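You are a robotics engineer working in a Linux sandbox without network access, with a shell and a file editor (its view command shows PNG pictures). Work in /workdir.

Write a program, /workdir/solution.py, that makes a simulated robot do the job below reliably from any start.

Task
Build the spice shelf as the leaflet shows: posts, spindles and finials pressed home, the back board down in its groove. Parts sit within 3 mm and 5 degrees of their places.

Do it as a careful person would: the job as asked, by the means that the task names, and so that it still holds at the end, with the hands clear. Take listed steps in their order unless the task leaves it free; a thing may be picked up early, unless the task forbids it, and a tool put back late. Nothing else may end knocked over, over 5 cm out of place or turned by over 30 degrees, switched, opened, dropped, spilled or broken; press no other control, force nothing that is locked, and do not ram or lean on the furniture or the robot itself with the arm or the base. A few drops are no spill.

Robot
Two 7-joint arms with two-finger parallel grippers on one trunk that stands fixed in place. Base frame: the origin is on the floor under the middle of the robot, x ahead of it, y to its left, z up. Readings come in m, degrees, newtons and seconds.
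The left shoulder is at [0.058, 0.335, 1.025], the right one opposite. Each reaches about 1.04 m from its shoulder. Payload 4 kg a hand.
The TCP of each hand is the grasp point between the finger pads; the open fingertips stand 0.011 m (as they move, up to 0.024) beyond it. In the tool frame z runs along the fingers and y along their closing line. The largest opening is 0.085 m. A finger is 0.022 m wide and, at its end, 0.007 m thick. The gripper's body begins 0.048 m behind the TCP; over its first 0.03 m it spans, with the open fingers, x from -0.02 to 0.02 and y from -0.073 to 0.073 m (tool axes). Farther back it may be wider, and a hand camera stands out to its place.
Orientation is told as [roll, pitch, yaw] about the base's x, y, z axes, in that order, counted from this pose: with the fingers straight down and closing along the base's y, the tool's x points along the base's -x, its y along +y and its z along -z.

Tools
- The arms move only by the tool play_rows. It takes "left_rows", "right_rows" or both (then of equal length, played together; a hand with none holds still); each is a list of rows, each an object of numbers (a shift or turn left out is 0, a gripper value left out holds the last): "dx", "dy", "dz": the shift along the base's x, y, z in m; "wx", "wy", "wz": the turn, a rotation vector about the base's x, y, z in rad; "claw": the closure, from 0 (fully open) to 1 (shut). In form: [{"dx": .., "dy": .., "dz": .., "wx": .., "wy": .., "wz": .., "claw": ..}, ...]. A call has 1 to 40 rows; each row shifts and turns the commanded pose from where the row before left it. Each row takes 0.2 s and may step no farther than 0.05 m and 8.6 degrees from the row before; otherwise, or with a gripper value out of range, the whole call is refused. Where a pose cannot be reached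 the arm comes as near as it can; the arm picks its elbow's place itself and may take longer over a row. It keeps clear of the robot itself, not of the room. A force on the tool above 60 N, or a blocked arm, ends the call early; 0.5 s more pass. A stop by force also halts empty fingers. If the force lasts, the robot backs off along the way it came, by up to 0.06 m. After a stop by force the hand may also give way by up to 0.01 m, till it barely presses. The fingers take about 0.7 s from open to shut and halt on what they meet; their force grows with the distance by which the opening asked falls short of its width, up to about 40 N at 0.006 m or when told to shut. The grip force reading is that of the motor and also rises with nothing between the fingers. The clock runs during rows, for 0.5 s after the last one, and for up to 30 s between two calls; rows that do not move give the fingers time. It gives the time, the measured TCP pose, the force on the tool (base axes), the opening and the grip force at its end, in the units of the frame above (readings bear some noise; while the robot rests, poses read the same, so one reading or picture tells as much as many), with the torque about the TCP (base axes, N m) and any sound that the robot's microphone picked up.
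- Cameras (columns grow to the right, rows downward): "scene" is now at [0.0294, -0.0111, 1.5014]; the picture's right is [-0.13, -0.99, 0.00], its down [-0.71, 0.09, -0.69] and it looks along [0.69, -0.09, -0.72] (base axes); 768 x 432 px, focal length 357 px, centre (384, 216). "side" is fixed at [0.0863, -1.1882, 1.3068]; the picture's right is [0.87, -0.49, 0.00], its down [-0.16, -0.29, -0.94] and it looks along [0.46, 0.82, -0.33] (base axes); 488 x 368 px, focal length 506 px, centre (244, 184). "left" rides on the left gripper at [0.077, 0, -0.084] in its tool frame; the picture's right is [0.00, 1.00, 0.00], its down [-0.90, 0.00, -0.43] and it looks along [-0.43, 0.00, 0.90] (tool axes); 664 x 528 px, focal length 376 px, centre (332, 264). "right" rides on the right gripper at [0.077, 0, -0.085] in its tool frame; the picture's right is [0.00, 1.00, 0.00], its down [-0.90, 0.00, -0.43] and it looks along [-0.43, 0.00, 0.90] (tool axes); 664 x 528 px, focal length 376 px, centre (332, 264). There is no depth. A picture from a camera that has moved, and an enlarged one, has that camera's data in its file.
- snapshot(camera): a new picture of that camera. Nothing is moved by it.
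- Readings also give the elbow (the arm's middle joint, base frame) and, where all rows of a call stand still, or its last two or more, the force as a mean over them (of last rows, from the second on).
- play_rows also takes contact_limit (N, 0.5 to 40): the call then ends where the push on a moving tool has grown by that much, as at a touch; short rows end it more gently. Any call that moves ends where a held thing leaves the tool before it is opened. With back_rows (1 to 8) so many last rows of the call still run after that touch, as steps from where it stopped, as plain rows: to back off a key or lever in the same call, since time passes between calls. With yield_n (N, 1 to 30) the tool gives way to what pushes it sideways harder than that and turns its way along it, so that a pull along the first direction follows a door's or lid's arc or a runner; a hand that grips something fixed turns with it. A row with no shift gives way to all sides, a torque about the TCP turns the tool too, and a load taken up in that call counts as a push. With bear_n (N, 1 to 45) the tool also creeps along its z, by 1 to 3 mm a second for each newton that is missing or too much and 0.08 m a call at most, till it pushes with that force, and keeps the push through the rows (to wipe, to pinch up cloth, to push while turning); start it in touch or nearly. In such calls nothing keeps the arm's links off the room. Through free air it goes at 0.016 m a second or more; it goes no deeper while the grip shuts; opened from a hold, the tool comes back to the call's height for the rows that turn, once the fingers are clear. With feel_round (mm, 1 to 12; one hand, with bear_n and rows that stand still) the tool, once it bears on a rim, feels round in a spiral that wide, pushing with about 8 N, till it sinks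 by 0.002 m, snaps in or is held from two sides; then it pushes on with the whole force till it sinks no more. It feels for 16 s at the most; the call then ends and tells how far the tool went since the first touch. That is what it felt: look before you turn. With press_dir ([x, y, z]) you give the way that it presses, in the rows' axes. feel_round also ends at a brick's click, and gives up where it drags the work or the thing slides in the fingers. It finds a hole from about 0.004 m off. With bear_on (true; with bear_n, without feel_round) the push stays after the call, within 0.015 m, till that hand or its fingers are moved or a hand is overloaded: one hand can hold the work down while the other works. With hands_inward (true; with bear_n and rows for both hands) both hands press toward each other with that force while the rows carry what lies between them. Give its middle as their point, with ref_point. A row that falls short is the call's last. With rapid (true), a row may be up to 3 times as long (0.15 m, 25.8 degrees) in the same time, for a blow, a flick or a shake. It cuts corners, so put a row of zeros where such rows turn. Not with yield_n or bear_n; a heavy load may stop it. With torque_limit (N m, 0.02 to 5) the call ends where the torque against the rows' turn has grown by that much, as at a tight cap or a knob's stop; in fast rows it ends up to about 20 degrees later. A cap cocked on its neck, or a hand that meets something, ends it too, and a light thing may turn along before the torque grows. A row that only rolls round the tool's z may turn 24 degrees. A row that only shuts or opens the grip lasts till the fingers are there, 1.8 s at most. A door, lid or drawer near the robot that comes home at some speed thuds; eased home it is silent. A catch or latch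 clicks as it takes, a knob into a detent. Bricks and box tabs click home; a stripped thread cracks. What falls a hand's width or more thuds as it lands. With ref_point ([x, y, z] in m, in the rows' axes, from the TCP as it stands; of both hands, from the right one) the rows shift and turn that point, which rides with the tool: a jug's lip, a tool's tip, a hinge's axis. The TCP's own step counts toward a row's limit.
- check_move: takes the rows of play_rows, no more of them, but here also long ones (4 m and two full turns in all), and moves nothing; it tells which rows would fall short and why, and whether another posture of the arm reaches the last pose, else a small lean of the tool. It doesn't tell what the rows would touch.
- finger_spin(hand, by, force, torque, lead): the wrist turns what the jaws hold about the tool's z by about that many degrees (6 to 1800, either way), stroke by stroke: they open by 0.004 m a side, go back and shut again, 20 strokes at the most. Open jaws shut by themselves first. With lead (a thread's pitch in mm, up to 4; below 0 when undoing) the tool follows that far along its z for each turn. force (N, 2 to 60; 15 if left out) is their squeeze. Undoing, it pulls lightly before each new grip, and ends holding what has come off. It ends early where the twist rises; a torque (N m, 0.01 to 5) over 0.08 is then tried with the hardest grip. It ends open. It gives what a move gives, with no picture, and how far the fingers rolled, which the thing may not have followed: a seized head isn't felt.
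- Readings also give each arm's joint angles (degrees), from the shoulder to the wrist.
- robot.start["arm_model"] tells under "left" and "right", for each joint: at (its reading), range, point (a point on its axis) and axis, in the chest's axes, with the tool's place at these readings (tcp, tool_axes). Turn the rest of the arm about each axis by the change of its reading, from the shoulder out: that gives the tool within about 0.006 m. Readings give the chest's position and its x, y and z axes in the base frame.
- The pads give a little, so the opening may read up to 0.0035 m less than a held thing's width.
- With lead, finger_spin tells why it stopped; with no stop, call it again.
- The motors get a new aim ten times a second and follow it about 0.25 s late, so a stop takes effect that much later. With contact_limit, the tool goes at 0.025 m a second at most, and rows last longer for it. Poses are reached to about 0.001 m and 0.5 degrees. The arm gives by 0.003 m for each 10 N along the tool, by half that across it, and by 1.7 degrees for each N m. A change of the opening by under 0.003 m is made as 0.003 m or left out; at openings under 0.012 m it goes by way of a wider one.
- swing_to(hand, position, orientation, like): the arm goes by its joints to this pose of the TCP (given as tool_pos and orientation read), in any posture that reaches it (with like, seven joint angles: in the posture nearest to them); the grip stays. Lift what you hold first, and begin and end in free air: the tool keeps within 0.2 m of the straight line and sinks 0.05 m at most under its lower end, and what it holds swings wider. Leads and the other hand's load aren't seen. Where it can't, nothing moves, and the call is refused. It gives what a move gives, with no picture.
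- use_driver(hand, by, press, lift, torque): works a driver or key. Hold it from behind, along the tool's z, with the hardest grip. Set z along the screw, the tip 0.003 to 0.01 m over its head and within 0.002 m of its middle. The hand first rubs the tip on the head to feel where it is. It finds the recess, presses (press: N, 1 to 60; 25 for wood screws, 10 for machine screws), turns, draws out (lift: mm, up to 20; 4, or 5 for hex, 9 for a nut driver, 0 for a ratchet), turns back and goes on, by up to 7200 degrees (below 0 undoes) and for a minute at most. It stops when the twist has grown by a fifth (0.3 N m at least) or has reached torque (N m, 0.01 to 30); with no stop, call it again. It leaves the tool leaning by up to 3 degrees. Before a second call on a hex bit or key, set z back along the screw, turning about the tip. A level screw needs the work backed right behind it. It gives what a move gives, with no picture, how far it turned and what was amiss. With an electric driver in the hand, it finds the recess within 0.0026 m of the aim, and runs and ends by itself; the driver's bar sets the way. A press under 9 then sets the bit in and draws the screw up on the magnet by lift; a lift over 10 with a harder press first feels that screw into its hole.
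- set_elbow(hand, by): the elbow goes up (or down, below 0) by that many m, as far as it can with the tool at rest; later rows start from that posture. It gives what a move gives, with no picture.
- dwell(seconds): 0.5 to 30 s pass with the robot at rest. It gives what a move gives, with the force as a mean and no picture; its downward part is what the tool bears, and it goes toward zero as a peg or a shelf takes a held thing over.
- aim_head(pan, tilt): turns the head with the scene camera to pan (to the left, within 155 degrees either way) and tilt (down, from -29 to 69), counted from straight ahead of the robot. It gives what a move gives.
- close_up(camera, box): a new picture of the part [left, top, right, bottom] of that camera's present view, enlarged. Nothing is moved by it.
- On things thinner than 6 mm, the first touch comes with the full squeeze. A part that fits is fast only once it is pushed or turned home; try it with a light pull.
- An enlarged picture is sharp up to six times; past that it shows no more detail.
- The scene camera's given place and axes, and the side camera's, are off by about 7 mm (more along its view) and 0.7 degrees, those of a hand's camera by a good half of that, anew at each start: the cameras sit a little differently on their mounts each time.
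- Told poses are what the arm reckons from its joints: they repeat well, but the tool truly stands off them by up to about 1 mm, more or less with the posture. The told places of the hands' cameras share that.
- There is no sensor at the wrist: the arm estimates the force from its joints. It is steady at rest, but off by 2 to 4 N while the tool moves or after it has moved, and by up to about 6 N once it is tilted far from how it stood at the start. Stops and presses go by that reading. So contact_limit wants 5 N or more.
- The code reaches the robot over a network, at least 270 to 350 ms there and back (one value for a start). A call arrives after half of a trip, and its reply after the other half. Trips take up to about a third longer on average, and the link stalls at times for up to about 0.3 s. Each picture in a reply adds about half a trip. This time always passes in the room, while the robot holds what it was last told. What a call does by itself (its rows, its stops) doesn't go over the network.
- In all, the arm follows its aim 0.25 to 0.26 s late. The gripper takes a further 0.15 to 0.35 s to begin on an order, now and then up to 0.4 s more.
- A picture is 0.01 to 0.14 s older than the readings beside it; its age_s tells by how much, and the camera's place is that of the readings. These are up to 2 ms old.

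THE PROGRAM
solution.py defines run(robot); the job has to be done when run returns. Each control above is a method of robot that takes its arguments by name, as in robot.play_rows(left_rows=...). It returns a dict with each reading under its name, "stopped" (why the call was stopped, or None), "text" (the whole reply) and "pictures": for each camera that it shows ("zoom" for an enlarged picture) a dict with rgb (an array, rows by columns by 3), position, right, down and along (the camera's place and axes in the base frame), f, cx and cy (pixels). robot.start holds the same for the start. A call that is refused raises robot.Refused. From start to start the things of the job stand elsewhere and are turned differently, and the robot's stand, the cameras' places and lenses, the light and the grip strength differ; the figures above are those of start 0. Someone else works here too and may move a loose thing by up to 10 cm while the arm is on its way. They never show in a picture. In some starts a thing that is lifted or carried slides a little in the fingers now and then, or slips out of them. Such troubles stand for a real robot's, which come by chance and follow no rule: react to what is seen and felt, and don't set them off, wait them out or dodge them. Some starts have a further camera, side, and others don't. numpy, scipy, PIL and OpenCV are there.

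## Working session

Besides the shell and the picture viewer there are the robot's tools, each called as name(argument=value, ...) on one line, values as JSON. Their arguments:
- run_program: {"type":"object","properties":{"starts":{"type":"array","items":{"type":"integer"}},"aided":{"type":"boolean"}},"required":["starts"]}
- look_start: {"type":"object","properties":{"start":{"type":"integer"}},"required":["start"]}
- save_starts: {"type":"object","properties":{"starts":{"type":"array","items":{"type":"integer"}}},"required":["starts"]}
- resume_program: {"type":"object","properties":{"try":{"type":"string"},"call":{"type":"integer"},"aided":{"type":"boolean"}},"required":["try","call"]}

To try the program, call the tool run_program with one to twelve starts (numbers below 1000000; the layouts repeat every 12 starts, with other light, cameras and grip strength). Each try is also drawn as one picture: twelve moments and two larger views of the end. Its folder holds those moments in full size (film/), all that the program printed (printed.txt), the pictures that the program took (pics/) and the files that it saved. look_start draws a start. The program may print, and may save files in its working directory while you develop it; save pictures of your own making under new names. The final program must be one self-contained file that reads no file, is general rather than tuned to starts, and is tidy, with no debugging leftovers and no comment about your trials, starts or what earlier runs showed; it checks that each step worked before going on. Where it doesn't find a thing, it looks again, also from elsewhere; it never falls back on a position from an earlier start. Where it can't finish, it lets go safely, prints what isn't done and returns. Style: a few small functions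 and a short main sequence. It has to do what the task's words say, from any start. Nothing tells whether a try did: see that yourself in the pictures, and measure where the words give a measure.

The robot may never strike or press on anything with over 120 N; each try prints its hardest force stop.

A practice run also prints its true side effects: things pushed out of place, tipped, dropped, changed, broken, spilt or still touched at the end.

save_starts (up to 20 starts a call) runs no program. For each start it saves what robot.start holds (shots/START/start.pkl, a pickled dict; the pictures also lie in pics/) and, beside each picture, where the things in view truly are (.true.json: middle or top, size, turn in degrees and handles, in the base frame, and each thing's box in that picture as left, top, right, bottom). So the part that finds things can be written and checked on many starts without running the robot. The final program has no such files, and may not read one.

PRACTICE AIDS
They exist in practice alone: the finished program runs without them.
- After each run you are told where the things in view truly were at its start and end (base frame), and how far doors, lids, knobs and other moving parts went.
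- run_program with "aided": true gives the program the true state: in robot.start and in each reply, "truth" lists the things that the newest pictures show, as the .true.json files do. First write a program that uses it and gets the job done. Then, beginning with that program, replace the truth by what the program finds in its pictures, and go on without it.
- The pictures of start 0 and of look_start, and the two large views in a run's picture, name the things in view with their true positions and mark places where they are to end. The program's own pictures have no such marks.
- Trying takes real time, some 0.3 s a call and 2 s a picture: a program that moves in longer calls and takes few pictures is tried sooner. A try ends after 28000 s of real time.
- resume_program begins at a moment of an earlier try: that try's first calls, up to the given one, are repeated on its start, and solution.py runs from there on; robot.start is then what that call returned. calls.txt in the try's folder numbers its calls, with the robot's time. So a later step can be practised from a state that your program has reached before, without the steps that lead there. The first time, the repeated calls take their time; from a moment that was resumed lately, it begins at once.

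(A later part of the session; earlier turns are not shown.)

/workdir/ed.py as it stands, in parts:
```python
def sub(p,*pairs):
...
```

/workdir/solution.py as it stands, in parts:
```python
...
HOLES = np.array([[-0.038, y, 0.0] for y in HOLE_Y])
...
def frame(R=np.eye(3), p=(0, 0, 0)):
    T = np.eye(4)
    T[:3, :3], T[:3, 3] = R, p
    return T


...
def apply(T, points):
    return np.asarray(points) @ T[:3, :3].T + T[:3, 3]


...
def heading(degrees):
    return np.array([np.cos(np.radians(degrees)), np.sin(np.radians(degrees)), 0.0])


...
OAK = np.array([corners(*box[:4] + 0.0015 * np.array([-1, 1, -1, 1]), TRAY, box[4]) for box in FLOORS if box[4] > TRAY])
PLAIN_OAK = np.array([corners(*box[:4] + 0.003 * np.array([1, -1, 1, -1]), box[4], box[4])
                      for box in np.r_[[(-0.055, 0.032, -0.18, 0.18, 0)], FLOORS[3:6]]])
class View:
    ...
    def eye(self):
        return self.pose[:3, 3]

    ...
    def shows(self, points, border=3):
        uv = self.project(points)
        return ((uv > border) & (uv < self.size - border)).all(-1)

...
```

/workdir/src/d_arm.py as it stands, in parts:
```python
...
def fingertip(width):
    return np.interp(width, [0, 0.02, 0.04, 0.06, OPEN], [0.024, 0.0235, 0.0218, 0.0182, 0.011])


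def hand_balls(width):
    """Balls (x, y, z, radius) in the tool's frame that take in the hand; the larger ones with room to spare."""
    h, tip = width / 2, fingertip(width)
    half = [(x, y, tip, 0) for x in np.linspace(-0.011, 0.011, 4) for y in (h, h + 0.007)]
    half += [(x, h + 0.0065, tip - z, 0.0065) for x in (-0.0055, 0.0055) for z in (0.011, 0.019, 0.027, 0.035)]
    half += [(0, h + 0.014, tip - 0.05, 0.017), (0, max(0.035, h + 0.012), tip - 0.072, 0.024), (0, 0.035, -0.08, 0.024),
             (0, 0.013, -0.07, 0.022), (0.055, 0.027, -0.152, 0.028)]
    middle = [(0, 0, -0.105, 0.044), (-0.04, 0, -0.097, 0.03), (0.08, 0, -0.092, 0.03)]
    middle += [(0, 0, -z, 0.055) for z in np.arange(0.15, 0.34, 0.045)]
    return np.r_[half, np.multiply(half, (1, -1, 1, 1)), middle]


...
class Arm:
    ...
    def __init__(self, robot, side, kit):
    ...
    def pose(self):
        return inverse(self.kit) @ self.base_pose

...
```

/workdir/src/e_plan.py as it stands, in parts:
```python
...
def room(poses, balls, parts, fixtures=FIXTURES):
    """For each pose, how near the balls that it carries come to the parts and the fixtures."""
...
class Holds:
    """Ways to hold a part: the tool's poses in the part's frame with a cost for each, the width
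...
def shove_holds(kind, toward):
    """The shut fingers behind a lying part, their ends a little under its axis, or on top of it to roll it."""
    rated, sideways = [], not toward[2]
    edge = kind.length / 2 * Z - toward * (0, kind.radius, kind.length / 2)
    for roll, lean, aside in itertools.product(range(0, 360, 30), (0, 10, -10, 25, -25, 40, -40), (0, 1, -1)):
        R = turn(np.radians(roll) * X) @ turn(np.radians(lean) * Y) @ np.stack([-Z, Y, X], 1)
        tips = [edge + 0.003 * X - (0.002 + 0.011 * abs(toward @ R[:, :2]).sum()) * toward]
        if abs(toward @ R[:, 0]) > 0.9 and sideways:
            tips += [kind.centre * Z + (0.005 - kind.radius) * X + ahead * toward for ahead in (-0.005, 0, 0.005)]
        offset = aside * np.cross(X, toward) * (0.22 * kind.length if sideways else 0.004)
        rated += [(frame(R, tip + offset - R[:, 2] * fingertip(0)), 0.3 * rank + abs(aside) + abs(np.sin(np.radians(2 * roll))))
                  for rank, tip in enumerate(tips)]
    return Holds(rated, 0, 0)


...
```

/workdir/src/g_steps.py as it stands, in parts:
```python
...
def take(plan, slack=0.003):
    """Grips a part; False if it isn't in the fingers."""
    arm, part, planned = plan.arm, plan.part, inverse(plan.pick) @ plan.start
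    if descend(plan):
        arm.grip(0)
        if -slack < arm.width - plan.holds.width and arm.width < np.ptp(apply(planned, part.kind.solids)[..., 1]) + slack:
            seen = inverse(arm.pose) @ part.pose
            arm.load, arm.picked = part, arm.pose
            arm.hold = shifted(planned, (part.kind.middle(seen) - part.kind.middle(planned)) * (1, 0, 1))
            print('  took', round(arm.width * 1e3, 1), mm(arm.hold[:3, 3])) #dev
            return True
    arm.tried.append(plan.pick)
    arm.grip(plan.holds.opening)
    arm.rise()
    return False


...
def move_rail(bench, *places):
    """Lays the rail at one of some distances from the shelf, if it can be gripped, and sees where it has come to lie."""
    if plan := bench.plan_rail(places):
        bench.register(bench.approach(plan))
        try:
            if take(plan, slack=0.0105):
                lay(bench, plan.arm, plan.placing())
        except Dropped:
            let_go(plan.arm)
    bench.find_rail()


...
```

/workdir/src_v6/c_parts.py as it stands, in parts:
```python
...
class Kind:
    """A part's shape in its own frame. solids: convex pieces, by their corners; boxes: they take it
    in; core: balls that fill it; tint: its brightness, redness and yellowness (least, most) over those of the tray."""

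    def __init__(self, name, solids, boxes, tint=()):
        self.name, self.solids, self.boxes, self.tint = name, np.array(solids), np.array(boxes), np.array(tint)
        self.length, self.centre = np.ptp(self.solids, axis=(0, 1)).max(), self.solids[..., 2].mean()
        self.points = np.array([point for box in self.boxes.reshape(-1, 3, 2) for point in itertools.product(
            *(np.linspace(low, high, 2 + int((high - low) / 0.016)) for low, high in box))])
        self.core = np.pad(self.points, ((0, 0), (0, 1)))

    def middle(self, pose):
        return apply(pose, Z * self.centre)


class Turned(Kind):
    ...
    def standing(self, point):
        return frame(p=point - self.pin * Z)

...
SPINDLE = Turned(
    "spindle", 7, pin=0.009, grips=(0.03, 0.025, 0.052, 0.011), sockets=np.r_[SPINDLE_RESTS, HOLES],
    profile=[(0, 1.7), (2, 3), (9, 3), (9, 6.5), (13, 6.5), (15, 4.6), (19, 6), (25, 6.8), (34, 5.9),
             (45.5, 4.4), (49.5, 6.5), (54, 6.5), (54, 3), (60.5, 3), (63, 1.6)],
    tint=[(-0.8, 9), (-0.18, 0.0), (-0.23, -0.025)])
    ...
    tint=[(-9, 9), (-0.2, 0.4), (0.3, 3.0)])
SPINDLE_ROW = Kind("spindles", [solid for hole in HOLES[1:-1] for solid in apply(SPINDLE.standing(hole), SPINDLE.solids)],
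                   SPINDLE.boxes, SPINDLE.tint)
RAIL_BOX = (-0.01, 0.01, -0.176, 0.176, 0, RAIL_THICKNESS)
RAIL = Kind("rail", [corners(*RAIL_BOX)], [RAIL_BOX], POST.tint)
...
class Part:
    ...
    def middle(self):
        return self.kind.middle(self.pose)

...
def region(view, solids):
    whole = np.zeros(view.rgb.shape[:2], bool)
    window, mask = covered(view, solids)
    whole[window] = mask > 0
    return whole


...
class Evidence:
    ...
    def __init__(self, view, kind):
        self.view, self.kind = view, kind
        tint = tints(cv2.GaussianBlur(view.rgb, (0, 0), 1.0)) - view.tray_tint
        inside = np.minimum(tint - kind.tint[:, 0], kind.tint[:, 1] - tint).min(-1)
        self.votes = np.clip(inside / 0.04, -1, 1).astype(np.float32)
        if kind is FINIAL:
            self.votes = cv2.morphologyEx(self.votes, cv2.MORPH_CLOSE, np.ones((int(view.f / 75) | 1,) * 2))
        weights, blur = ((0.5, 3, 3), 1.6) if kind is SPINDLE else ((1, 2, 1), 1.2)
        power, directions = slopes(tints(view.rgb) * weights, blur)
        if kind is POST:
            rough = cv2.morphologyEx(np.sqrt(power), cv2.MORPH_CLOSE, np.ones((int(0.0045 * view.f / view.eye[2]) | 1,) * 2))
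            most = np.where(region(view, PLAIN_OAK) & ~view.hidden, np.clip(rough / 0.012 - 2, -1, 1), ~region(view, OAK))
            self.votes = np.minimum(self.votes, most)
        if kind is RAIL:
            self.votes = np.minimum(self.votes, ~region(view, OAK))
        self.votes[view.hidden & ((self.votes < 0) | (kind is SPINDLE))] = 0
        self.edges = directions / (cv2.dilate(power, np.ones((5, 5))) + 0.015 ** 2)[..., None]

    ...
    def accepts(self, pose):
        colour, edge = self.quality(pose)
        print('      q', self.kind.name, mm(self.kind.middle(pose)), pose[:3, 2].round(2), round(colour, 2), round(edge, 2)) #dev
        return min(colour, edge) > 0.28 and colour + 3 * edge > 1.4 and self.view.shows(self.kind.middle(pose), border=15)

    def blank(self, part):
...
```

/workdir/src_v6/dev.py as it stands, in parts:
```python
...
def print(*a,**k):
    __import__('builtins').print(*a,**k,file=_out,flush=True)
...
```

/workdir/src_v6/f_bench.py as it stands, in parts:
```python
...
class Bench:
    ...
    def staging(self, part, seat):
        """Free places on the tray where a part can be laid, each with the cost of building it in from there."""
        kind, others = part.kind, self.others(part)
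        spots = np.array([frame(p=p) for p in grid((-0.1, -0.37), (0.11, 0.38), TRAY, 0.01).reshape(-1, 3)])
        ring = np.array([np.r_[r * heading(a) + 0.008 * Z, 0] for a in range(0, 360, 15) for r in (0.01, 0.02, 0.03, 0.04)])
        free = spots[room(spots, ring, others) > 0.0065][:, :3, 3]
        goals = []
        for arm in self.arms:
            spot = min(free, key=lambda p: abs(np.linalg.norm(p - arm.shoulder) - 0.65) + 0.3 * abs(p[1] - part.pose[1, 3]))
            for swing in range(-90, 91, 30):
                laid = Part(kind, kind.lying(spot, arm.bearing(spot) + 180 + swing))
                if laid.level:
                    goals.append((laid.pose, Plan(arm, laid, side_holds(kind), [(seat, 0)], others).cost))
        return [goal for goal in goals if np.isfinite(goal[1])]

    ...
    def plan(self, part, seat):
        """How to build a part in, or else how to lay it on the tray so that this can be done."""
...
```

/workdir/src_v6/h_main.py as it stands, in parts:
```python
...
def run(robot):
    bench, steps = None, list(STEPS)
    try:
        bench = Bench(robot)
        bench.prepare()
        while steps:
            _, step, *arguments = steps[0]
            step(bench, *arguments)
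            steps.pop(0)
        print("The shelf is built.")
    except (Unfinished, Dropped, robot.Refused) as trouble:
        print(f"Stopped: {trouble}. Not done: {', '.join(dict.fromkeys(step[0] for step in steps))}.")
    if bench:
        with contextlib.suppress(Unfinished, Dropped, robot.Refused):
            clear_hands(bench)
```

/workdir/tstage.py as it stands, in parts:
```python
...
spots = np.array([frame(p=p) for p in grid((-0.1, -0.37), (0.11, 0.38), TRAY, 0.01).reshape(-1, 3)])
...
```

```bash
cd /workdir; python3 - <<'E'
from ed import sub
sub('c_parts.py',
('SPINDLE_ROW = Kind(','RAIL_BOX'),'''SPINDLE_ROW = Kind("spindles", np.concatenate([apply(SPINDLE.standing(hole), SPINDLE.solids) for hole in HOLES[1:-1]]),
                   SPINDLE.boxes, SPINDLE.tint)
''',
('            rough = cv2.morphologyEx','        if kind is RAIL:'),'''            patch = np.ones((int(0.0045 * view.f / view.eye[2]) | 1,) * 2)
            rough = np.clip(cv2.morphologyEx(np.sqrt(power), cv2.MORPH_CLOSE, patch) / 0.012 - 2, -1, 1)
            most = np.where(region(view, PLAIN_OAK) & ~view.hidden, rough, ~region(view, OAK))
            self.votes = np.minimum(self.votes, most)
''',
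'''        return min(colour, edge) > 0.28 and colour + 3 * edge > 1.4 and self.view.shows(self.kind.middle(pose), border=15)
''','''        in_view = self.view.shows(self.kind.middle(pose), border=15)
        return in_view and min(colour, edge) > 0.28 and colour + 3 * edge > 1.4
''',
('    """A part\'s shape in its own frame.','    def __init__(self, name, solids'),'''    """A part's shape in its own frame. solids: convex pieces, by their corners; boxes: they take it in;
    core: balls that fill it; tint: its brightness, redness and yellowness (least, most) over those of the tray."""

''')
sub('d_arm.py',
('    half += [(0, h + 0.014','    middle = ['),'''    half += [(0, h + 0.014, tip - 0.05, 0.017), (0, max(0.035, h + 0.012), tip - 0.072, 0.024),
             (0, 0.035, -0.08, 0.024), (0, 0.013, -0.07, 0.022), (0.055, 0.027, -0.152, 0.028)]
''')
sub('e_plan.py',
('        rated += [(frame(R, tip + offset','    return Holds(rated, 0, 0)\n'),'''        cost = abs(aside) + abs(np.sin(np.radians(2 * roll)))
        rated += [(frame(R, tip + offset - R[:, 2] * fingertip(0)), cost + 0.3 * rank) for rank, tip in enumerate(tips)]
''')
sub('f_bench.py',
('        ring = np.array(','            for swing in range(-90'),'''        ring = np.array([np.r_[r * heading(a) + 0.008 * Z, 0]
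                         for a in range(0, 360, 15) for r in (0.01, 0.02, 0.03, 0.04)])
        free = spots[room(spots, ring, others) > 0.0065][:, :3, 3]
        goals = []
        for arm in self.arms:
            awkward = abs(np.linalg.norm(free - arm.shoulder, axis=1) - 0.65) + 0.3 * abs(free[:, 1] - part.pose[1, 3])
            spot = free[awkward.argmin()]
''')
sub('g_steps.py',
'''        if -slack < arm.width - plan.holds.width and arm.width < np.ptp(apply(planned, part.kind.solids)[..., 1]) + slack:
''','''        if plan.holds.width - slack < arm.width < np.ptp(apply(planned, part.kind.solids)[..., 1]) + slack:
''',
'''    """Lays the rail at one of some distances from the shelf, if it can be gripped, and sees where it has come to lie."""''',
'''    """Lays the rail at one of some places, if it can be gripped, and sees where it has come to lie."""''')
sub('h_main.py',
'''    except (Unfinished, Dropped, robot.Refused) as trouble:
''','''    except Exception as trouble:
        import traceback; print(traceback.format_exc()) #dev
''')
E
python3 strip.py; python3 lint.py; tail -42 solution.py; cp solution.py solution_v6_clean.py
```

```text
unused run
attrs never read []
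1606 lines
                    break
                return leave_built(plan)
        except Dropped:
            let_go(bench.busy)
    raise Unfinished("the back board won't go into its groove")


# ---------------------------------------------------------------- the job

STEPS = ([("the corner posts", fit_turned, POST, hole) for hole in POST.sockets]
         + [("the spindles", fit_turned, SPINDLE, hole) for hole in HOLES[1:8]]
         + [("the rail", fit_rail)]
         + [("the finials", fit_turned, FINIAL, pin) for pin in FINIAL.sockets]
         + [("the back board", fit_board)])


def clear_hands(bench):
    """Sets down whatever is still held, and takes the hands away."""
    arm = bench.busy
    if arm and arm.load is bench.board:
        arm.probe(-0.15 * Z, 6)
        let_go(arm)
    elif arm and arm.load:
        put_back(bench, arm)
    bench.use(None)


def run(robot):
    bench, steps = None, list(STEPS)
    try:
        bench = Bench(robot)
        bench.prepare()
        while steps:
            _, step, *arguments = steps[0]
            step(bench, *arguments)
            steps.pop(0)
        print("The shelf is built.")
    except Exception as trouble:
        print(f"Stopped: {trouble}. Not done: {', '.join(dict.fromkeys(step[0] for step in steps))}.")
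    if bench:
        with contextlib.suppress(Unfinished, Dropped, robot.Refused):
            clear_hands(bench)
```

run_program(starts=[700,701,702,703,704,705,706,707,708,709,710,711])

```text
start 700: the program ran to its end; ended at 680 s after 301 calls; force stops 0; side effects: none; picture: runs/026_start700/film.png
truly, at the start (base frame, m): gallery rail middle [0.605, -0.03, 0.77], turned -90.0 degrees; arched back board middle [0.825, -0.03, 0.796], turned -90.0 degrees; turned spindle middle [0.675, 0.34, 0.786], turned -90.0 degrees; turned spindle middle [0.675, 0.294, 0.786], turned -90.0 degrees; turned spindle middle [0.675, 0.248, 0.786], turned -90.0 degrees; turned spindle middle [0.675, 0.202, 0.786], turned -90.0 degrees; turned spindle middle [0.75, 0.317, 0.786], turned -90.0 degrees; turned spindle middle [0.75, 0.271, 0.786], turned -90.0 degrees; turned spindle middle [0.75, 0.225, 0.786], turned -90.0 degrees; corner post middle [0.842, -0.239, 0.762], turned 142.0 degrees; brass finial middle [0.514, -0.22, 0.75], turned 90.0 degrees; corner post middle [0.785, -0.429, 0.762], turned 4.0 degrees; brass finial middle [0.646, -0.257, 0.763], turned 108.0 degrees; lettered mug middle [0.44, 0.995, 0.978], turned -38.0 degrees; oak shelf board middle [0.715, -0.03, 0.761], turned -90.0 degrees; shelf kit board middle [0.715, -0.03, 0.756], turned -90.0 degrees
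truly, at the end (base frame, m): gallery rail middle [0.678, -0.029, 0.821], turned -90.0 degrees; arched back board middle [0.754, -0.029, 0.804], turned -90.0 degrees; turned spindle middle [0.678, 0.051, 0.793], turned -150.0 degrees; turned spindle middle [0.678, -0.029, 0.793], turned -160.0 degrees; turned spindle middle [0.678, -0.109, 0.793], turned -152.0 degrees; turned spindle middle [0.678, -0.149, 0.793], turned 178.0 degrees; turned spindle middle [0.678, 0.091, 0.793], turned -159.0 degrees; turned spindle middle [0.678, 0.011, 0.793], turned -160.0 degrees; turned spindle middle [0.678, -0.069, 0.793], turned -160.0 degrees; corner post middle [0.678, 0.133, 0.799], turned -148.0 degrees; brass finial middle [0.678, -0.191, 0.84], turned 156.0 degrees; corner post middle [0.678, -0.191, 0.799], turned 175.0 degrees; brass finial middle [0.678, 0.133, 0.839], turned 146.0 degrees; lettered mug middle [0.44, 0.995, 0.978], turned -38.0 degrees
truly, parts that move: laser bracket slides from 0 (shut) to 160 (open) mm: -0 at the start, -0 to -0 on the way, -0 at the end
The shelf is built.

start 701: the program ran to its end; ended at 619 s after 286 calls; force stops 0; side effects: none; picture: runs/026_start701/film.png
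truly, at the start (base frame, m): gallery rail middle [0.52, 0.406, 0.77], turned -45.0 degrees; arched back board middle [0.675, 0.562, 0.796], turned -45.0 degrees; turned spindle middle [0.308, 0.718, 0.786], turned -45.0 degrees; turned spindle middle [0.34, 0.685, 0.786], turned -45.0 degrees; turned spindle middle [0.373, 0.653, 0.786], turned -45.0 degrees; turned spindle middle [0.405, 0.62, 0.786], turned -45.0 degrees; turned spindle middle [0.377, 0.754, 0.786], turned -45.0 degrees; turned spindle middle [0.41, 0.722, 0.786], turned -45.0 degrees; turned spindle middle [0.442, 0.689, 0.786], turned -45.0 degrees; corner post middle [0.856, 0.369, 0.762], turned 122.0 degrees; brass finial middle [0.692, 0.235, 0.763], turned 135.0 degrees; corner post middle [0.905, 0.345, 0.762], turned -154.0 degrees; brass finial middle [0.718, 0.315, 0.763], turned 54.0 degrees; oak shelf board middle [0.598, 0.484, 0.761], turned -45.0 degrees; shelf kit board middle [0.598, 0.484, 0.756], turned -45.0 degrees
truly, at the end (base frame, m): gallery rail middle [0.571, 0.458, 0.821], turned -45.0 degrees; arched back board middle [0.624, 0.512, 0.804], turned -45.0 degrees; turned spindle middle [0.514, 0.514, 0.793], turned -117.0 degrees; turned spindle middle [0.571, 0.458, 0.793], turned -149.0 degrees; turned spindle middle [0.627, 0.401, 0.793], turned -148.0 degrees; turned spindle middle [0.656, 0.373, 0.793], turned -62.0 degrees; turned spindle middle [0.485, 0.542, 0.793], turned -118.0 degrees; turned spindle middle [0.542, 0.486, 0.793], turned -148.0 degrees; turned spindle middle [0.599, 0.429, 0.793], turned -65.0 degrees; corner post middle [0.456, 0.572, 0.799], turned 71.0 degrees; brass finial middle [0.686, 0.343, 0.839], turned 152.0 degrees;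 corner post middle [0.686, 0.343, 0.799], turned -71.0 degrees; brass finial middle [0.456, 0.572, 0.839], turned 146.0 degrees; oak shelf board middle [0.597, 0.485, 0.761], turned -45.0 degrees; shelf kit board middle [0.598, 0.484, 0.756], turned -45.0 degrees
The shelf is built.

start 702: the program ran to its end; ended at 732 s after 338 calls; force stops 0; side effects: none; picture: runs/026_start702/film.png
truly, at the start (base frame, m): gallery rail middle [0.605, 0.02, 0.77], turned -90.0 degrees; arched back board middle [0.825, 0.02, 0.796], turned -90.0 degrees; turned spindle middle [0.675, 0.39, 0.786], turned -90.0 degrees; turned spindle middle [0.675, 0.344, 0.786], turned -90.0 degrees; turned spindle middle [0.675, 0.298, 0.786], turned -90.0 degrees; turned spindle middle [0.675, 0.252, 0.786], turned -90.0 degrees; turned spindle middle [0.75, 0.367, 0.786], turned -90.0 degrees; turned spindle middle [0.75, 0.321, 0.786], turned -90.0 degrees; turned spindle middle [0.75, 0.275, 0.786], turned -90.0 degrees; corner post middle [0.84, -0.182, 0.762], turned -32.0 degrees; brass finial middle [0.584, -0.2, 0.763], turned -177.0 degrees; corner post middle [0.761, -0.362, 0.762], turned 52.0 degrees; brass finial middle [0.622, -0.21, 0.763], turned 71.0 degrees; oak shelf board middle [0.715, 0.02, 0.761], turned -90.0 degrees; shelf kit board middle [0.715, 0.02, 0.756], turned -90.0 degrees
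truly, at the end (base frame, m): gallery rail middle [0.677, 0.02, 0.821], turned -90.0 degrees; arched back board middle [0.753, 0.021, 0.804], turned -90.0 degrees; turned spindle middle [0.677, 0.1, 0.793], turned -163.0 degrees; turned spindle middle [0.677, 0.02, 0.793], turned -160.0 degrees; turned spindle middle [0.678, -0.06, 0.793], turned -160.0 degrees; turned spindle middle [0.678, -0.1, 0.793], turned -139.0 degrees; turned spindle middle [0.677, 0.14, 0.793], turned -160.0 degrees; turned spindle middle [0.677, 0.06, 0.793], turned -162.0 degrees; turned spindle middle [0.677, -0.02, 0.793], turned -161.0 degrees; corner post middle [0.677, 0.182, 0.799], turned -155.0 degrees; brass finial middle [0.677, 0.182, 0.839], turned -149.0 degrees; corner post middle [0.678, -0.142, 0.799], turned 108.0 degrees; brass finial middle [0.678, -0.142, 0.839], turned 76.0 degrees
The shelf is built.

start 703: the program ran to its end; ended at 704 s after 329 calls; force stops 0; side effects: none; picture: runs/026_start703/film.png
truly, at the start (base frame, m): gallery rail middle [0.52, 0.406, 0.77], turned -45.0 degrees; arched back board middle [0.675, 0.562, 0.796], turned -45.0 degrees; turned spindle middle [0.308, 0.718, 0.786], turned -45.0 degrees; turned spindle middle [0.34, 0.685, 0.786], turned -45.0 degrees; turned spindle middle [0.373, 0.653, 0.786], turned -45.0 degrees; turned spindle middle [0.405, 0.62, 0.786], turned -45.0 degrees; turned spindle middle [0.377, 0.754, 0.786], turned -45.0 degrees; turned spindle middle [0.41, 0.722, 0.786], turned -45.0 degrees; turned spindle middle [0.442, 0.689, 0.786], turned -45.0 degrees; corner post middle [0.845, 0.38, 0.762], turned -149.0 degrees; brass finial middle [0.695, 0.269, 0.763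], turned 133.0 degrees; corner post middle [0.926, 0.263, 0.762], turned -149.0 degrees; brass finial middle [0.691, 0.21, 0.763], turned -1.0 degrees; oak shelf board middle [0.598, 0.484, 0.761], turned -45.0 degrees; shelf kit board middle [0.598, 0.484, 0.756], turned -45.0 degrees; spice shelf leaflet middle [0.828, 0.658, 0.873], turned -38.0 degrees
truly, at the end (base frame, m): gallery rail middle [0.571, 0.458, 0.821], turned -45.0 degrees; arched back board middle [0.624, 0.512, 0.804], turned -45.0 degrees; turned spindle middle [0.514, 0.514, 0.793], turned -116.0 degrees; turned spindle middle [0.571, 0.458, 0.793], turned 20.0 degrees; turned spindle middle [0.628, 0.402, 0.793], turned -150.0 degrees; turned spindle middle [0.656, 0.373, 0.793], turned -61.0 degrees; turned spindle middle [0.486, 0.543, 0.793], turned -116.0 degrees; turned spindle middle [0.543, 0.486, 0.793], turned -147.0 degrees; turned spindle middle [0.599, 0.43, 0.793], turned -62.0 degrees; corner post middle [0.456, 0.572, 0.799], turned 14.0 degrees; brass finial middle [0.456, 0.572, 0.839], turned 178.0 degrees; corner post middle [0.686, 0.344, 0.799], turned -149.0 degrees; brass finial middle [0.686, 0.344, 0.839], turned 127.0 degrees; oak shelf board middle [0.598, 0.485, 0.761], turned -45.0 degrees; shelf kit board middle [0.598, 0.484, 0.756], turned -45.0 degrees
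The shelf is built.

start 704: the program ran to its end; ended at 715 s after 312 calls; force stops 0; side effects: none; picture: runs/026_start704/film.png
truly, at the start (base frame, m): gallery rail middle [0.605, -0.08, 0.77], turned -90.0 degrees; arched back board middle [0.825, -0.08, 0.796], turned -90.0 degrees; turned spindle middle [0.675, 0.29, 0.786], turned -90.0 degrees; turned spindle middle [0.675, 0.244, 0.786], turned -90.0 degrees; turned spindle middle [0.675, 0.198, 0.786], turned -90.0 degrees; turned spindle middle [0.675, 0.152, 0.786], turned -90.0 degrees; turned spindle middle [0.75, 0.267, 0.786], turned -90.0 degrees; turned spindle middle [0.75, 0.221, 0.786], turned -90.0 degrees; turned spindle middle [0.75, 0.175, 0.786], turned -90.0 degrees; corner post middle [0.84, -0.38, 0.762], turned 162.0 degrees; brass finial middle [0.597, -0.281, 0.763], turned -70.0 degrees; corner post middle [0.807, -0.411, 0.762], turned -127.0 degrees; brass finial middle [0.705, -0.315, 0.763], turned -178.0 degrees; oak shelf board middle [0.715, -0.08, 0.761], turned -90.0 degrees; shelf kit board middle [0.715, -0.08, 0.756], turned -90.0 degrees
truly, at the end (base frame, m): gallery rail middle [0.678, -0.08, 0.821], turned -90.0 degrees; arched back board middle [0.754, -0.079, 0.804], turned -90.0 degrees; turned spindle middle [0.678, 0.001, 0.793], turned -106.0 degrees; turned spindle middle [0.678, -0.079, 0.793], turned -160.0 degrees; turned spindle middle [0.678, -0.159, 0.793], turned -151.0 degrees; turned spindle middle [0.678, -0.199, 0.793], turned -168.0 degrees; turned spindle middle [0.678, 0.041, 0.793], turned -149.0 degrees; turned spindle middle [0.678, -0.039, 0.793], turned -160.0 degrees; turned spindle middle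 [0.678, -0.119, 0.793], turned -150.0 degrees; corner post middle [0.678, 0.083, 0.799], turned -58.0 degrees; brass finial middle [0.678, 0.083, 0.839], turned -39.0 degrees; corner post middle [0.678, -0.241, 0.799], turned -119.0 degrees; brass finial middle [0.678, -0.241, 0.839], turned -171.0 degrees
The shelf is built.

start 705: the program ran to its end; ended at 965 s after 430 calls; force stops 0; side effects: none; picture: runs/026_start705/film.png
truly, at the start (base frame, m): gallery rail middle [0.605, -0.03, 0.77], turned -90.0 degrees; arched back board middle [0.825, -0.03, 0.796], turned -90.0 degrees; turned spindle middle [0.675, 0.34, 0.786], turned -90.0 degrees; turned spindle middle [0.675, 0.294, 0.786], turned -90.0 degrees; turned spindle middle [0.675, 0.248, 0.786], turned -90.0 degrees; turned spindle middle [0.675, 0.202, 0.786], turned -90.0 degrees; turned spindle middle [0.75, 0.317, 0.786], turned -90.0 degrees; turned spindle middle [0.75, 0.271, 0.786], turned -90.0 degrees; turned spindle middle [0.75, 0.225, 0.786], turned -90.0 degrees; corner post middle [0.815, -0.225, 0.762], turned 169.0 degrees; brass finial middle [0.521, -0.019, 0.75], turned -111.0 degrees; corner post middle [0.782, -0.35, 0.762], turned -146.0 degrees; brass finial middle [0.67, -0.36, 0.763], turned -90.0 degrees; oak shelf board middle [0.715, -0.03, 0.761], turned -90.0 degrees; shelf kit board middle [0.715, -0.03, 0.756], turned -90.0 degrees
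truly, at the end (base frame, m): gallery rail middle [0.678, -0.029, 0.821], turned -90.0 degrees; arched back board middle [0.754, -0.029, 0.804], turned -90.0 degrees; turned spindle middle [0.678, 0.051, 0.792], turned -150.0 degrees; turned spindle middle [0.678, -0.029, 0.793], turned 55.0 degrees; turned spindle middle [0.678, -0.109, 0.793], turned -153.0 degrees; turned spindle middle [0.678, -0.149, 0.793], turned 178.0 degrees; turned spindle middle [0.678, 0.091, 0.792], turned -160.0 degrees; turned spindle middle [0.678, 0.011, 0.793], turned -162.0 degrees; turned spindle middle [0.678, -0.069, 0.793], turned -160.0 degrees; corner post middle [0.678, 0.133, 0.799], turned -69.0 degrees; brass finial middle [0.678, 0.133, 0.839], turned -166.0 degrees; corner post middle [0.678, -0.191, 0.799], turned 95.0 degrees; brass finial middle [0.678, -0.191, 0.839], turned -79.0 degrees; lettered mug middle [0.44, 0.995, 0.978], turned -38.0 degrees
The shelf is built.

start 706: the program ran to its end; ended at 660 s after 299 calls; force stops 0; side effects: none; picture: runs/026_start706/film.png
truly, at the start (base frame, m): gallery rail middle [0.605, -0.03, 0.77], turned -90.0 degrees; arched back board middle [0.825, -0.03, 0.796], turned -90.0 degrees; turned spindle middle [0.675, 0.34, 0.786], turned -90.0 degrees; turned spindle middle [0.675, 0.294, 0.786], turned -90.0 degrees; turned spindle middle [0.675, 0.248, 0.786], turned -90.0 degrees; turned spindle middle [0.675, 0.202, 0.786], turned -90.0 degrees; turned spindle middle [0.75, 0.317, 0.786], turned -90.0 degrees; turned spindle middle [0.75, 0.271, 0.786], turned -90.0 degrees; turned spindle middle [0.75, 0.225, 0.786], turned -90.0 degrees; corner post middle [0.739, -0.259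, 0.762], turned 30.0 degrees; brass finial middle [0.576, -0.281, 0.763], turned 103.0 degrees; corner post middle [0.814, -0.345, 0.762], turned 154.0 degrees; brass finial middle [0.633, -0.299, 0.763], turned -27.0 degrees; oak shelf board middle [0.715, -0.03, 0.761], turned -90.0 degrees; shelf kit board middle [0.715, -0.03, 0.756], turned -90.0 degrees
truly, at the end (base frame, m): gallery rail middle [0.678, -0.03, 0.821], turned -90.0 degrees; arched back board middle [0.754, -0.029, 0.804], turned -90.0 degrees; turned spindle middle [0.678, 0.05, 0.793], turned -150.0 degrees; turned spindle middle [0.678, -0.03, 0.793], turned -161.0 degrees; turned spindle middle [0.678, -0.11, 0.793], turned -153.0 degrees; turned spindle middle [0.678, -0.15, 0.793], turned 178.0 degrees; turned spindle middle [0.678, 0.09, 0.793], turned -160.0 degrees; turned spindle middle [0.678, 0.01, 0.793], turned -160.0 degrees; turned spindle middle [0.678, -0.07, 0.793], turned -160.0 degrees; corner post middle [0.678, 0.132, 0.799], turned 175.0 degrees; brass finial middle [0.678, 0.132, 0.839], turned 127.0 degrees; corner post middle [0.678, -0.192, 0.799], turned -4.0 degrees; brass finial middle [0.678, -0.192, 0.839], turned -19.0 degrees
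truly, parts that move: laser bracket slides from 0 (shut) to 160 (open) mm: -0 at the start, -0 to -0 on the way, -0 at the end
The shelf is built.

start 707: the program ran to its end; ended at 727 s after 314 calls; force stops 0; side effects: none; picture: runs/026_start707/film.png
truly, at the start (base frame, m): gallery rail middle [0.605, -0.03, 0.77], turned -90.0 degrees; arched back board middle [0.825, -0.03, 0.796], turned -90.0 degrees; turned spindle middle [0.675, 0.34, 0.786], turned -90.0 degrees; turned spindle middle [0.675, 0.294, 0.786], turned -90.0 degrees; turned spindle middle [0.675, 0.248, 0.786], turned -90.0 degrees; turned spindle middle [0.675, 0.202, 0.786], turned -90.0 degrees; turned spindle middle [0.75, 0.317, 0.786], turned -90.0 degrees; turned spindle middle [0.75, 0.271, 0.786], turned -90.0 degrees; turned spindle middle [0.75, 0.225, 0.786], turned -90.0 degrees; corner post middle [0.798, -0.221, 0.762], turned -112.0 degrees; brass finial middle [0.597, -0.288, 0.763], turned 7.0 degrees; corner post middle [0.768, -0.416, 0.762], turned 6.0 degrees; brass finial middle [0.619, -0.242, 0.763], turned -147.0 degrees; oak shelf board middle [0.715, -0.03, 0.761], turned -90.0 degrees; shelf kit board middle [0.715, -0.03, 0.756], turned -90.0 degrees
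truly, at the end (base frame, m): gallery rail middle [0.678, -0.03, 0.821], turned -90.0 degrees; arched back board middle [0.754, -0.029, 0.804], turned -90.0 degrees; turned spindle middle [0.678, 0.051, 0.793], turned -150.0 degrees; turned spindle middle [0.678, -0.029, 0.793], turned -160.0 degrees; turned spindle middle [0.678, -0.109, 0.793], turned -153.0 degrees; turned spindle middle [0.678, -0.149, 0.793], turned 180.0 degrees; turned spindle middle [0.678, 0.091, 0.793], turned -159.0 degrees; turned spindle middle [0.678, 0.011, 0.793], turned -160.0 degrees; turned spindle middle [0.678, -0.069, 0.793], turned -160.0 degrees; corner post middle [0.678, 0.133, 0.799], turned -155.0 degrees; brass finial middle [0.678, -0.191, 0.839], turned 16.0 degrees; corner post middle [0.678, -0.191, 0.799], turned 54.0 degrees; brass finial middle [0.678, 0.133, 0.839], turned -116.0 degrees
The shelf is built.

start 708: the program ran to its end; ended at 713 s after 307 calls; force stops 0; side effects: none; picture: runs/026_start708/film.png
truly, at the start (base frame, m): gallery rail middle [0.605, -0.13, 0.77], turned -90.0 degrees; arched back board middle [0.825, -0.13, 0.796], turned -90.0 degrees; turned spindle middle [0.675, 0.24, 0.786], turned -90.0 degrees; turned spindle middle [0.675, 0.194, 0.786], turned -90.0 degrees; turned spindle middle [0.675, 0.148, 0.786], turned -90.0 degrees; turned spindle middle [0.675, 0.102, 0.786], turned -90.0 degrees; turned spindle middle [0.75, 0.217, 0.786], turned -90.0 degrees; turned spindle middle [0.75, 0.171, 0.786], turned -90.0 degrees; turned spindle middle [0.75, 0.125, 0.786], turned -90.0 degrees; corner post middle [0.77, -0.358, 0.762], turned 177.0 degrees; brass finial middle [0.685, -0.37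, 0.763], turned -143.0 degrees; corner post middle [0.825, -0.482, 0.762], turned -111.0 degrees; brass finial middle [0.511, -0.237, 0.75], turned 35.0 degrees; lettered mug middle [0.44, 0.895, 0.978], turned -38.0 degrees; water bottle middle [0.581, 0.914, 1.046], turned 20.0 degrees; water bottle cap middle [0.581, 0.914, 1.168], turned 20.0 degrees
truly, at the end (base frame, m): gallery rail middle [0.678, -0.13, 0.821], turned -90.0 degrees; arched back board middle [0.753, -0.129, 0.804], turned -90.0 degrees; turned spindle middle [0.677, -0.05, 0.793], turned -118.0 degrees; turned spindle middle [0.677, -0.13, 0.793], turned -152.0 degrees; turned spindle middle [0.678, -0.21, 0.793], turned -154.0 degrees; turned spindle middle [0.678, -0.25, 0.793], turned -179.0 degrees; turned spindle middle [0.677, -0.01, 0.793], turned -149.0 degrees; turned spindle middle [0.677, -0.09, 0.793], turned -139.0 degrees; turned spindle middle [0.678, -0.17, 0.793], turned -139.0 degrees; corner post middle [0.677, 0.032, 0.799], turned -80.0 degrees; brass finial middle [0.678, -0.292, 0.839], turned -144.0 degrees; corner post middle [0.678, -0.292, 0.799], turned 135.0 degrees; brass finial middle [0.677, 0.032, 0.839], turned 127.0 degrees; lettered mug middle [0.44, 0.895, 0.978], turned -38.0 degrees; water bottle middle [0.581, 0.914, 1.046], turned 20.0 degrees; water bottle cap middle [0.581, 0.914, 1.168], turned 20.0 degrees
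The shelf is built.

start 709: the program ran to its end; ended at 352 s after 127 calls; force stops 0; side effects: none; picture: runs/026_start709/film.png
truly, at the start (base frame, m): gallery rail middle [0.605, -0.03, 0.77], turned -90.0 degrees; arched back board middle [0.825, -0.03, 0.796], turned -90.0 degrees; turned spindle middle [0.675, 0.34, 0.786], turned -90.0 degrees; turned spindle middle [0.675, 0.294, 0.786], turned -90.0 degrees; turned spindle middle [0.675, 0.248, 0.786], turned -90.0 degrees; turned spindle middle [0.675, 0.202, 0.786], turned -90.0 degrees; turned spindle middle [0.75, 0.317, 0.786], turned -90.0 degrees; turned spindle middle [0.75, 0.271, 0.786], turned -90.0 degrees; turned spindle middle [0.75, 0.225, 0.786], turned -90.0 degrees; corner post middle [0.788, -0.261, 0.762], turned -67.0 degrees; brass finial middle [0.58, -0.295, 0.763], turned -64.0 degrees; corner post middle [0.831, -0.405, 0.762], turned 158.0 degrees; brass finial middle [0.73, -0.253, 0.763], turned 152.0 degrees; lettered mug middle [0.44, 0.995, 0.978], turned -38.0 degrees; water bottle middle [0.581, 1.014, 1.046], turned 20.0 degrees; water bottle cap middle [0.581, 1.014, 1.168], turned 20.0 degrees
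truly, at the end (base frame, m): gallery rail middle [0.605, -0.03, 0.77], turned -90.0 degrees; arched back board middle [0.825, -0.03, 0.796], turned -90.0 degrees; turned spindle middle [0.675, 0.34, 0.786], turned -90.0 degrees; turned spindle middle [0.675, 0.294, 0.786], turned -90.0 degrees; turned spindle middle [0.675, 0.248, 0.786], turned -90.0 degrees; turned spindle middle [0.675, 0.202, 0.786], turned -90.0 degrees; turned spindle middle [0.75, 0.317, 0.786], turned -90.0 degrees; turned spindle middle [0.75, 0.271, 0.786], turned -90.0 degrees; turned spindle middle [0.75, 0.225, 0.786], turned -90.0 degrees; corner post middle [0.678, 0.132, 0.799], turned 176.0 degrees; brass finial middle [0.58, -0.295, 0.763], turned -64.0 degrees; corner post middle [1.069, -0.335, 0.75], turned -179.0 degrees; brass finial middle [0.73, -0.253, 0.763], turned 152.0 degrees; lettered mug middle [0.44, 0.995, 0.978], turned -38.0 degrees
truly, parts that move: laser bracket slides from 0 (shut) to 160 (open) mm: -0 at the start, -0 to -0 on the way, -0 at the end
Stopped: no post can be found. Not done: the corner posts, the spindles, the rail, the finials, the back board.

start 710: the program ran to its end; ended at 750 s after 335 calls; force stops 0; side effects: none; picture: runs/026_start710/film.png
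truly, at the start (base frame, m): gallery rail middle [0.605, -0.03, 0.77], turned -90.0 degrees; arched back board middle [0.825, -0.03, 0.796], turned -90.0 degrees; turned spindle middle [0.675, 0.34, 0.786], turned -90.0 degrees; turned spindle middle [0.675, 0.294, 0.786], turned -90.0 degrees; turned spindle middle [0.675, 0.248, 0.786], turned -90.0 degrees; turned spindle middle [0.675, 0.202, 0.786], turned -90.0 degrees; turned spindle middle [0.75, 0.317, 0.786], turned -90.0 degrees; turned spindle middle [0.75, 0.271, 0.786], turned -90.0 degrees; turned spindle middle [0.75, 0.225, 0.786], turned -90.0 degrees; corner post middle [0.737, -0.248, 0.762], turned 45.0 degrees; brass finial middle [0.517, -0.315, 0.75], turned -88.0 degrees; corner post middle [0.773, -0.434, 0.762], turned 141.0 degrees; brass finial middle [0.613, -0.292, 0.763], turned -148.0 degrees; oak shelf board middle [0.715, -0.03, 0.761], turned -90.0 degrees; shelf kit board middle [0.715, -0.03, 0.756], turned -90.0 degrees
truly, at the end (base frame, m): gallery rail middle [0.678, -0.03, 0.821], turned -90.0 degrees; arched back board middle [0.754, -0.029, 0.804], turned -90.0 degrees; turned spindle middle [0.678, 0.051, 0.793], turned -149.0 degrees; turned spindle middle [0.678, -0.029, 0.793], turned -160.0 degrees; turned spindle middle [0.678, -0.109, 0.793], turned -152.0 degrees; turned spindle middle [0.678, -0.149, 0.793], turned 180.0 degrees; turned spindle middle [0.678, 0.091, 0.793], turned -131.0 degrees; turned spindle middle [0.678, 0.011, 0.793], turned -160.0 degrees; turned spindle middle [0.678, -0.069, 0.793], turned -160.0 degrees; corner post middle [0.678, 0.133, 0.799], turned 152.0 degrees; brass finial middle [0.678, -0.191, 0.839], turned 67.0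 degrees; corner post middle [0.678, -0.191, 0.799], turned -9.0 degrees; brass finial middle [0.678, 0.133, 0.839], turned -106.0 degrees; lettered mug middle [0.44, 0.995, 0.978], turned -38.0 degrees
truly, parts that move: laser bracket slides from 0 (shut) to 160 (open) mm: -0 at the start, -0 to -0 on the way, -0 at the end
The shelf is built.

start 711: the program ran to its end; ended at 713 s after 313 calls; force stops 0; side effects: none; picture: runs/026_start711/film.png
truly, at the start (base frame, m): gallery rail middle [0.605, -0.03, 0.77], turned -90.0 degrees; arched back board middle [0.825, -0.03, 0.796], turned -90.0 degrees; turned spindle middle [0.675, 0.34, 0.786], turned -90.0 degrees; turned spindle middle [0.675, 0.294, 0.786], turned -90.0 degrees; turned spindle middle [0.675, 0.248, 0.786], turned -90.0 degrees; turned spindle middle [0.675, 0.202, 0.786], turned -90.0 degrees; turned spindle middle [0.75, 0.317, 0.786], turned -90.0 degrees; turned spindle middle [0.75, 0.271, 0.786], turned -90.0 degrees; turned spindle middle [0.75, 0.225, 0.786], turned -90.0 degrees; corner post middle [0.773, -0.259, 0.762], turned 31.0 degrees; brass finial middle [0.592, -0.266, 0.763], turned -162.0 degrees; corner post middle [0.788, -0.389, 0.762], turned 91.0 degrees; brass finial middle [0.703, -0.298, 0.763], turned 18.0 degrees; oak shelf board middle [0.715, -0.03, 0.761], turned -90.0 degrees
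truly, at the end (base frame, m): gallery rail middle [0.678, -0.03, 0.821], turned -90.0 degrees; arched back board middle [0.754, -0.029, 0.804], turned -90.0 degrees; turned spindle middle [0.678, 0.05, 0.793], turned -150.0 degrees; turned spindle middle [0.678, -0.03, 0.793], turned -162.0 degrees; turned spindle middle [0.678, -0.11, 0.793], turned -152.0 degrees; turned spindle middle [0.678, -0.15, 0.793], turned 178.0 degrees; turned spindle middle [0.678, 0.09, 0.793], turned -161.0 degrees; turned spindle middle [0.678, 0.01, 0.793], turned -160.0 degrees; turned spindle middle [0.678, -0.07, 0.793], turned -170.0 degrees; corner post middle [0.678, 0.132, 0.799], turned 118.0 degrees; brass finial middle [0.678, 0.132, 0.839], turned -118.0 degrees; corner post middle [0.678, -0.192, 0.799], turned 175.0 degrees; brass finial middle [0.678, -0.192, 0.839], turned 24.0 degrees; lettered mug middle [0.44, 0.995, 0.978], turned -38.0 degrees
The shelf is built.
```

```bash
cd /workdir; ls runs/026_start709; sed -n 30,100p runs/026_start709/calls.txt | cut -c1-170
```

```text
calls.txt
film
film.png
pics
printed.txt
solution.py
30 94.2 s snapshot
31 99.5 s play_rows
32 101.3 s play_rows
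33 101.5 s snapshot
34 108.5 s play_rows
35 108.8 s snapshot
36 113.6 s play_rows
37 113.9 s snapshot
38 118.7 s play_rows
39 118.9 s snapshot
40 123.7 s play_rows
41 129.9 s play_rows
42 130.1 s snapshot
43 131.8 s play_rows
44 134.2 s play_rows
45 135.9 s play_rows
46 142.8 s play_rows
47 143.0 s snapshot
48 146.2 s play_rows
49 148.1 s play_rows
50 149.5 s play_rows
51 150.9 s play_rows
52 152.3 s play_rows
53 153.7 s play_rows
54 155.0 s play_rows
55 156.4 s play_rows
56 157.8 s play_rows
57 159.2 s play_rows
58 161.2 s play_rows
59 162.2 s play_rows
60 167.2 s play_rows
61 167.5 s snapshot
62 172.7 s play_rows
63 174.5 s play_rows
64 174.8 s snapshot
65 180.8 s play_rows
66 181.1 s snapshot
67 185.2 s play_rows
68 185.5 s snapshot
69 189.6 s play_rows
70 189.9 s snapshot
71 194.7 s play_rows
72 200.7 s play_rows
73 201.0 s snapshot
74 202.6 s play_rows
75 205.0 s play_rows
76 206.3 s play_rows
77 209.5 s play_rows
78 210.8 s play_rows
79 212.8 s play_rows
80 216.6 s play_rows
81 218.6 s play_rows
82 218.9 s snapshot
83 225.5 s play_rows
84 225.8 s snapshot
85 230.5 s play_rows
86 230.8 s snapshot
87 235.6 s play_rows
88 235.8 s snapshot
89 242.7 s play_rows
90 242.9 s snapshot
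91 247.6 s play_rows
92 247.8 s snapshot
93 253.8 s play_rows
94 254.1 s snapshot
95 259.0 s play_rows
96 259.2 s snapshot
97 265.3 s play_rows
98 265.6 s snapshot
99 270.9 s play_rows
100 271.1 s snapshot
```

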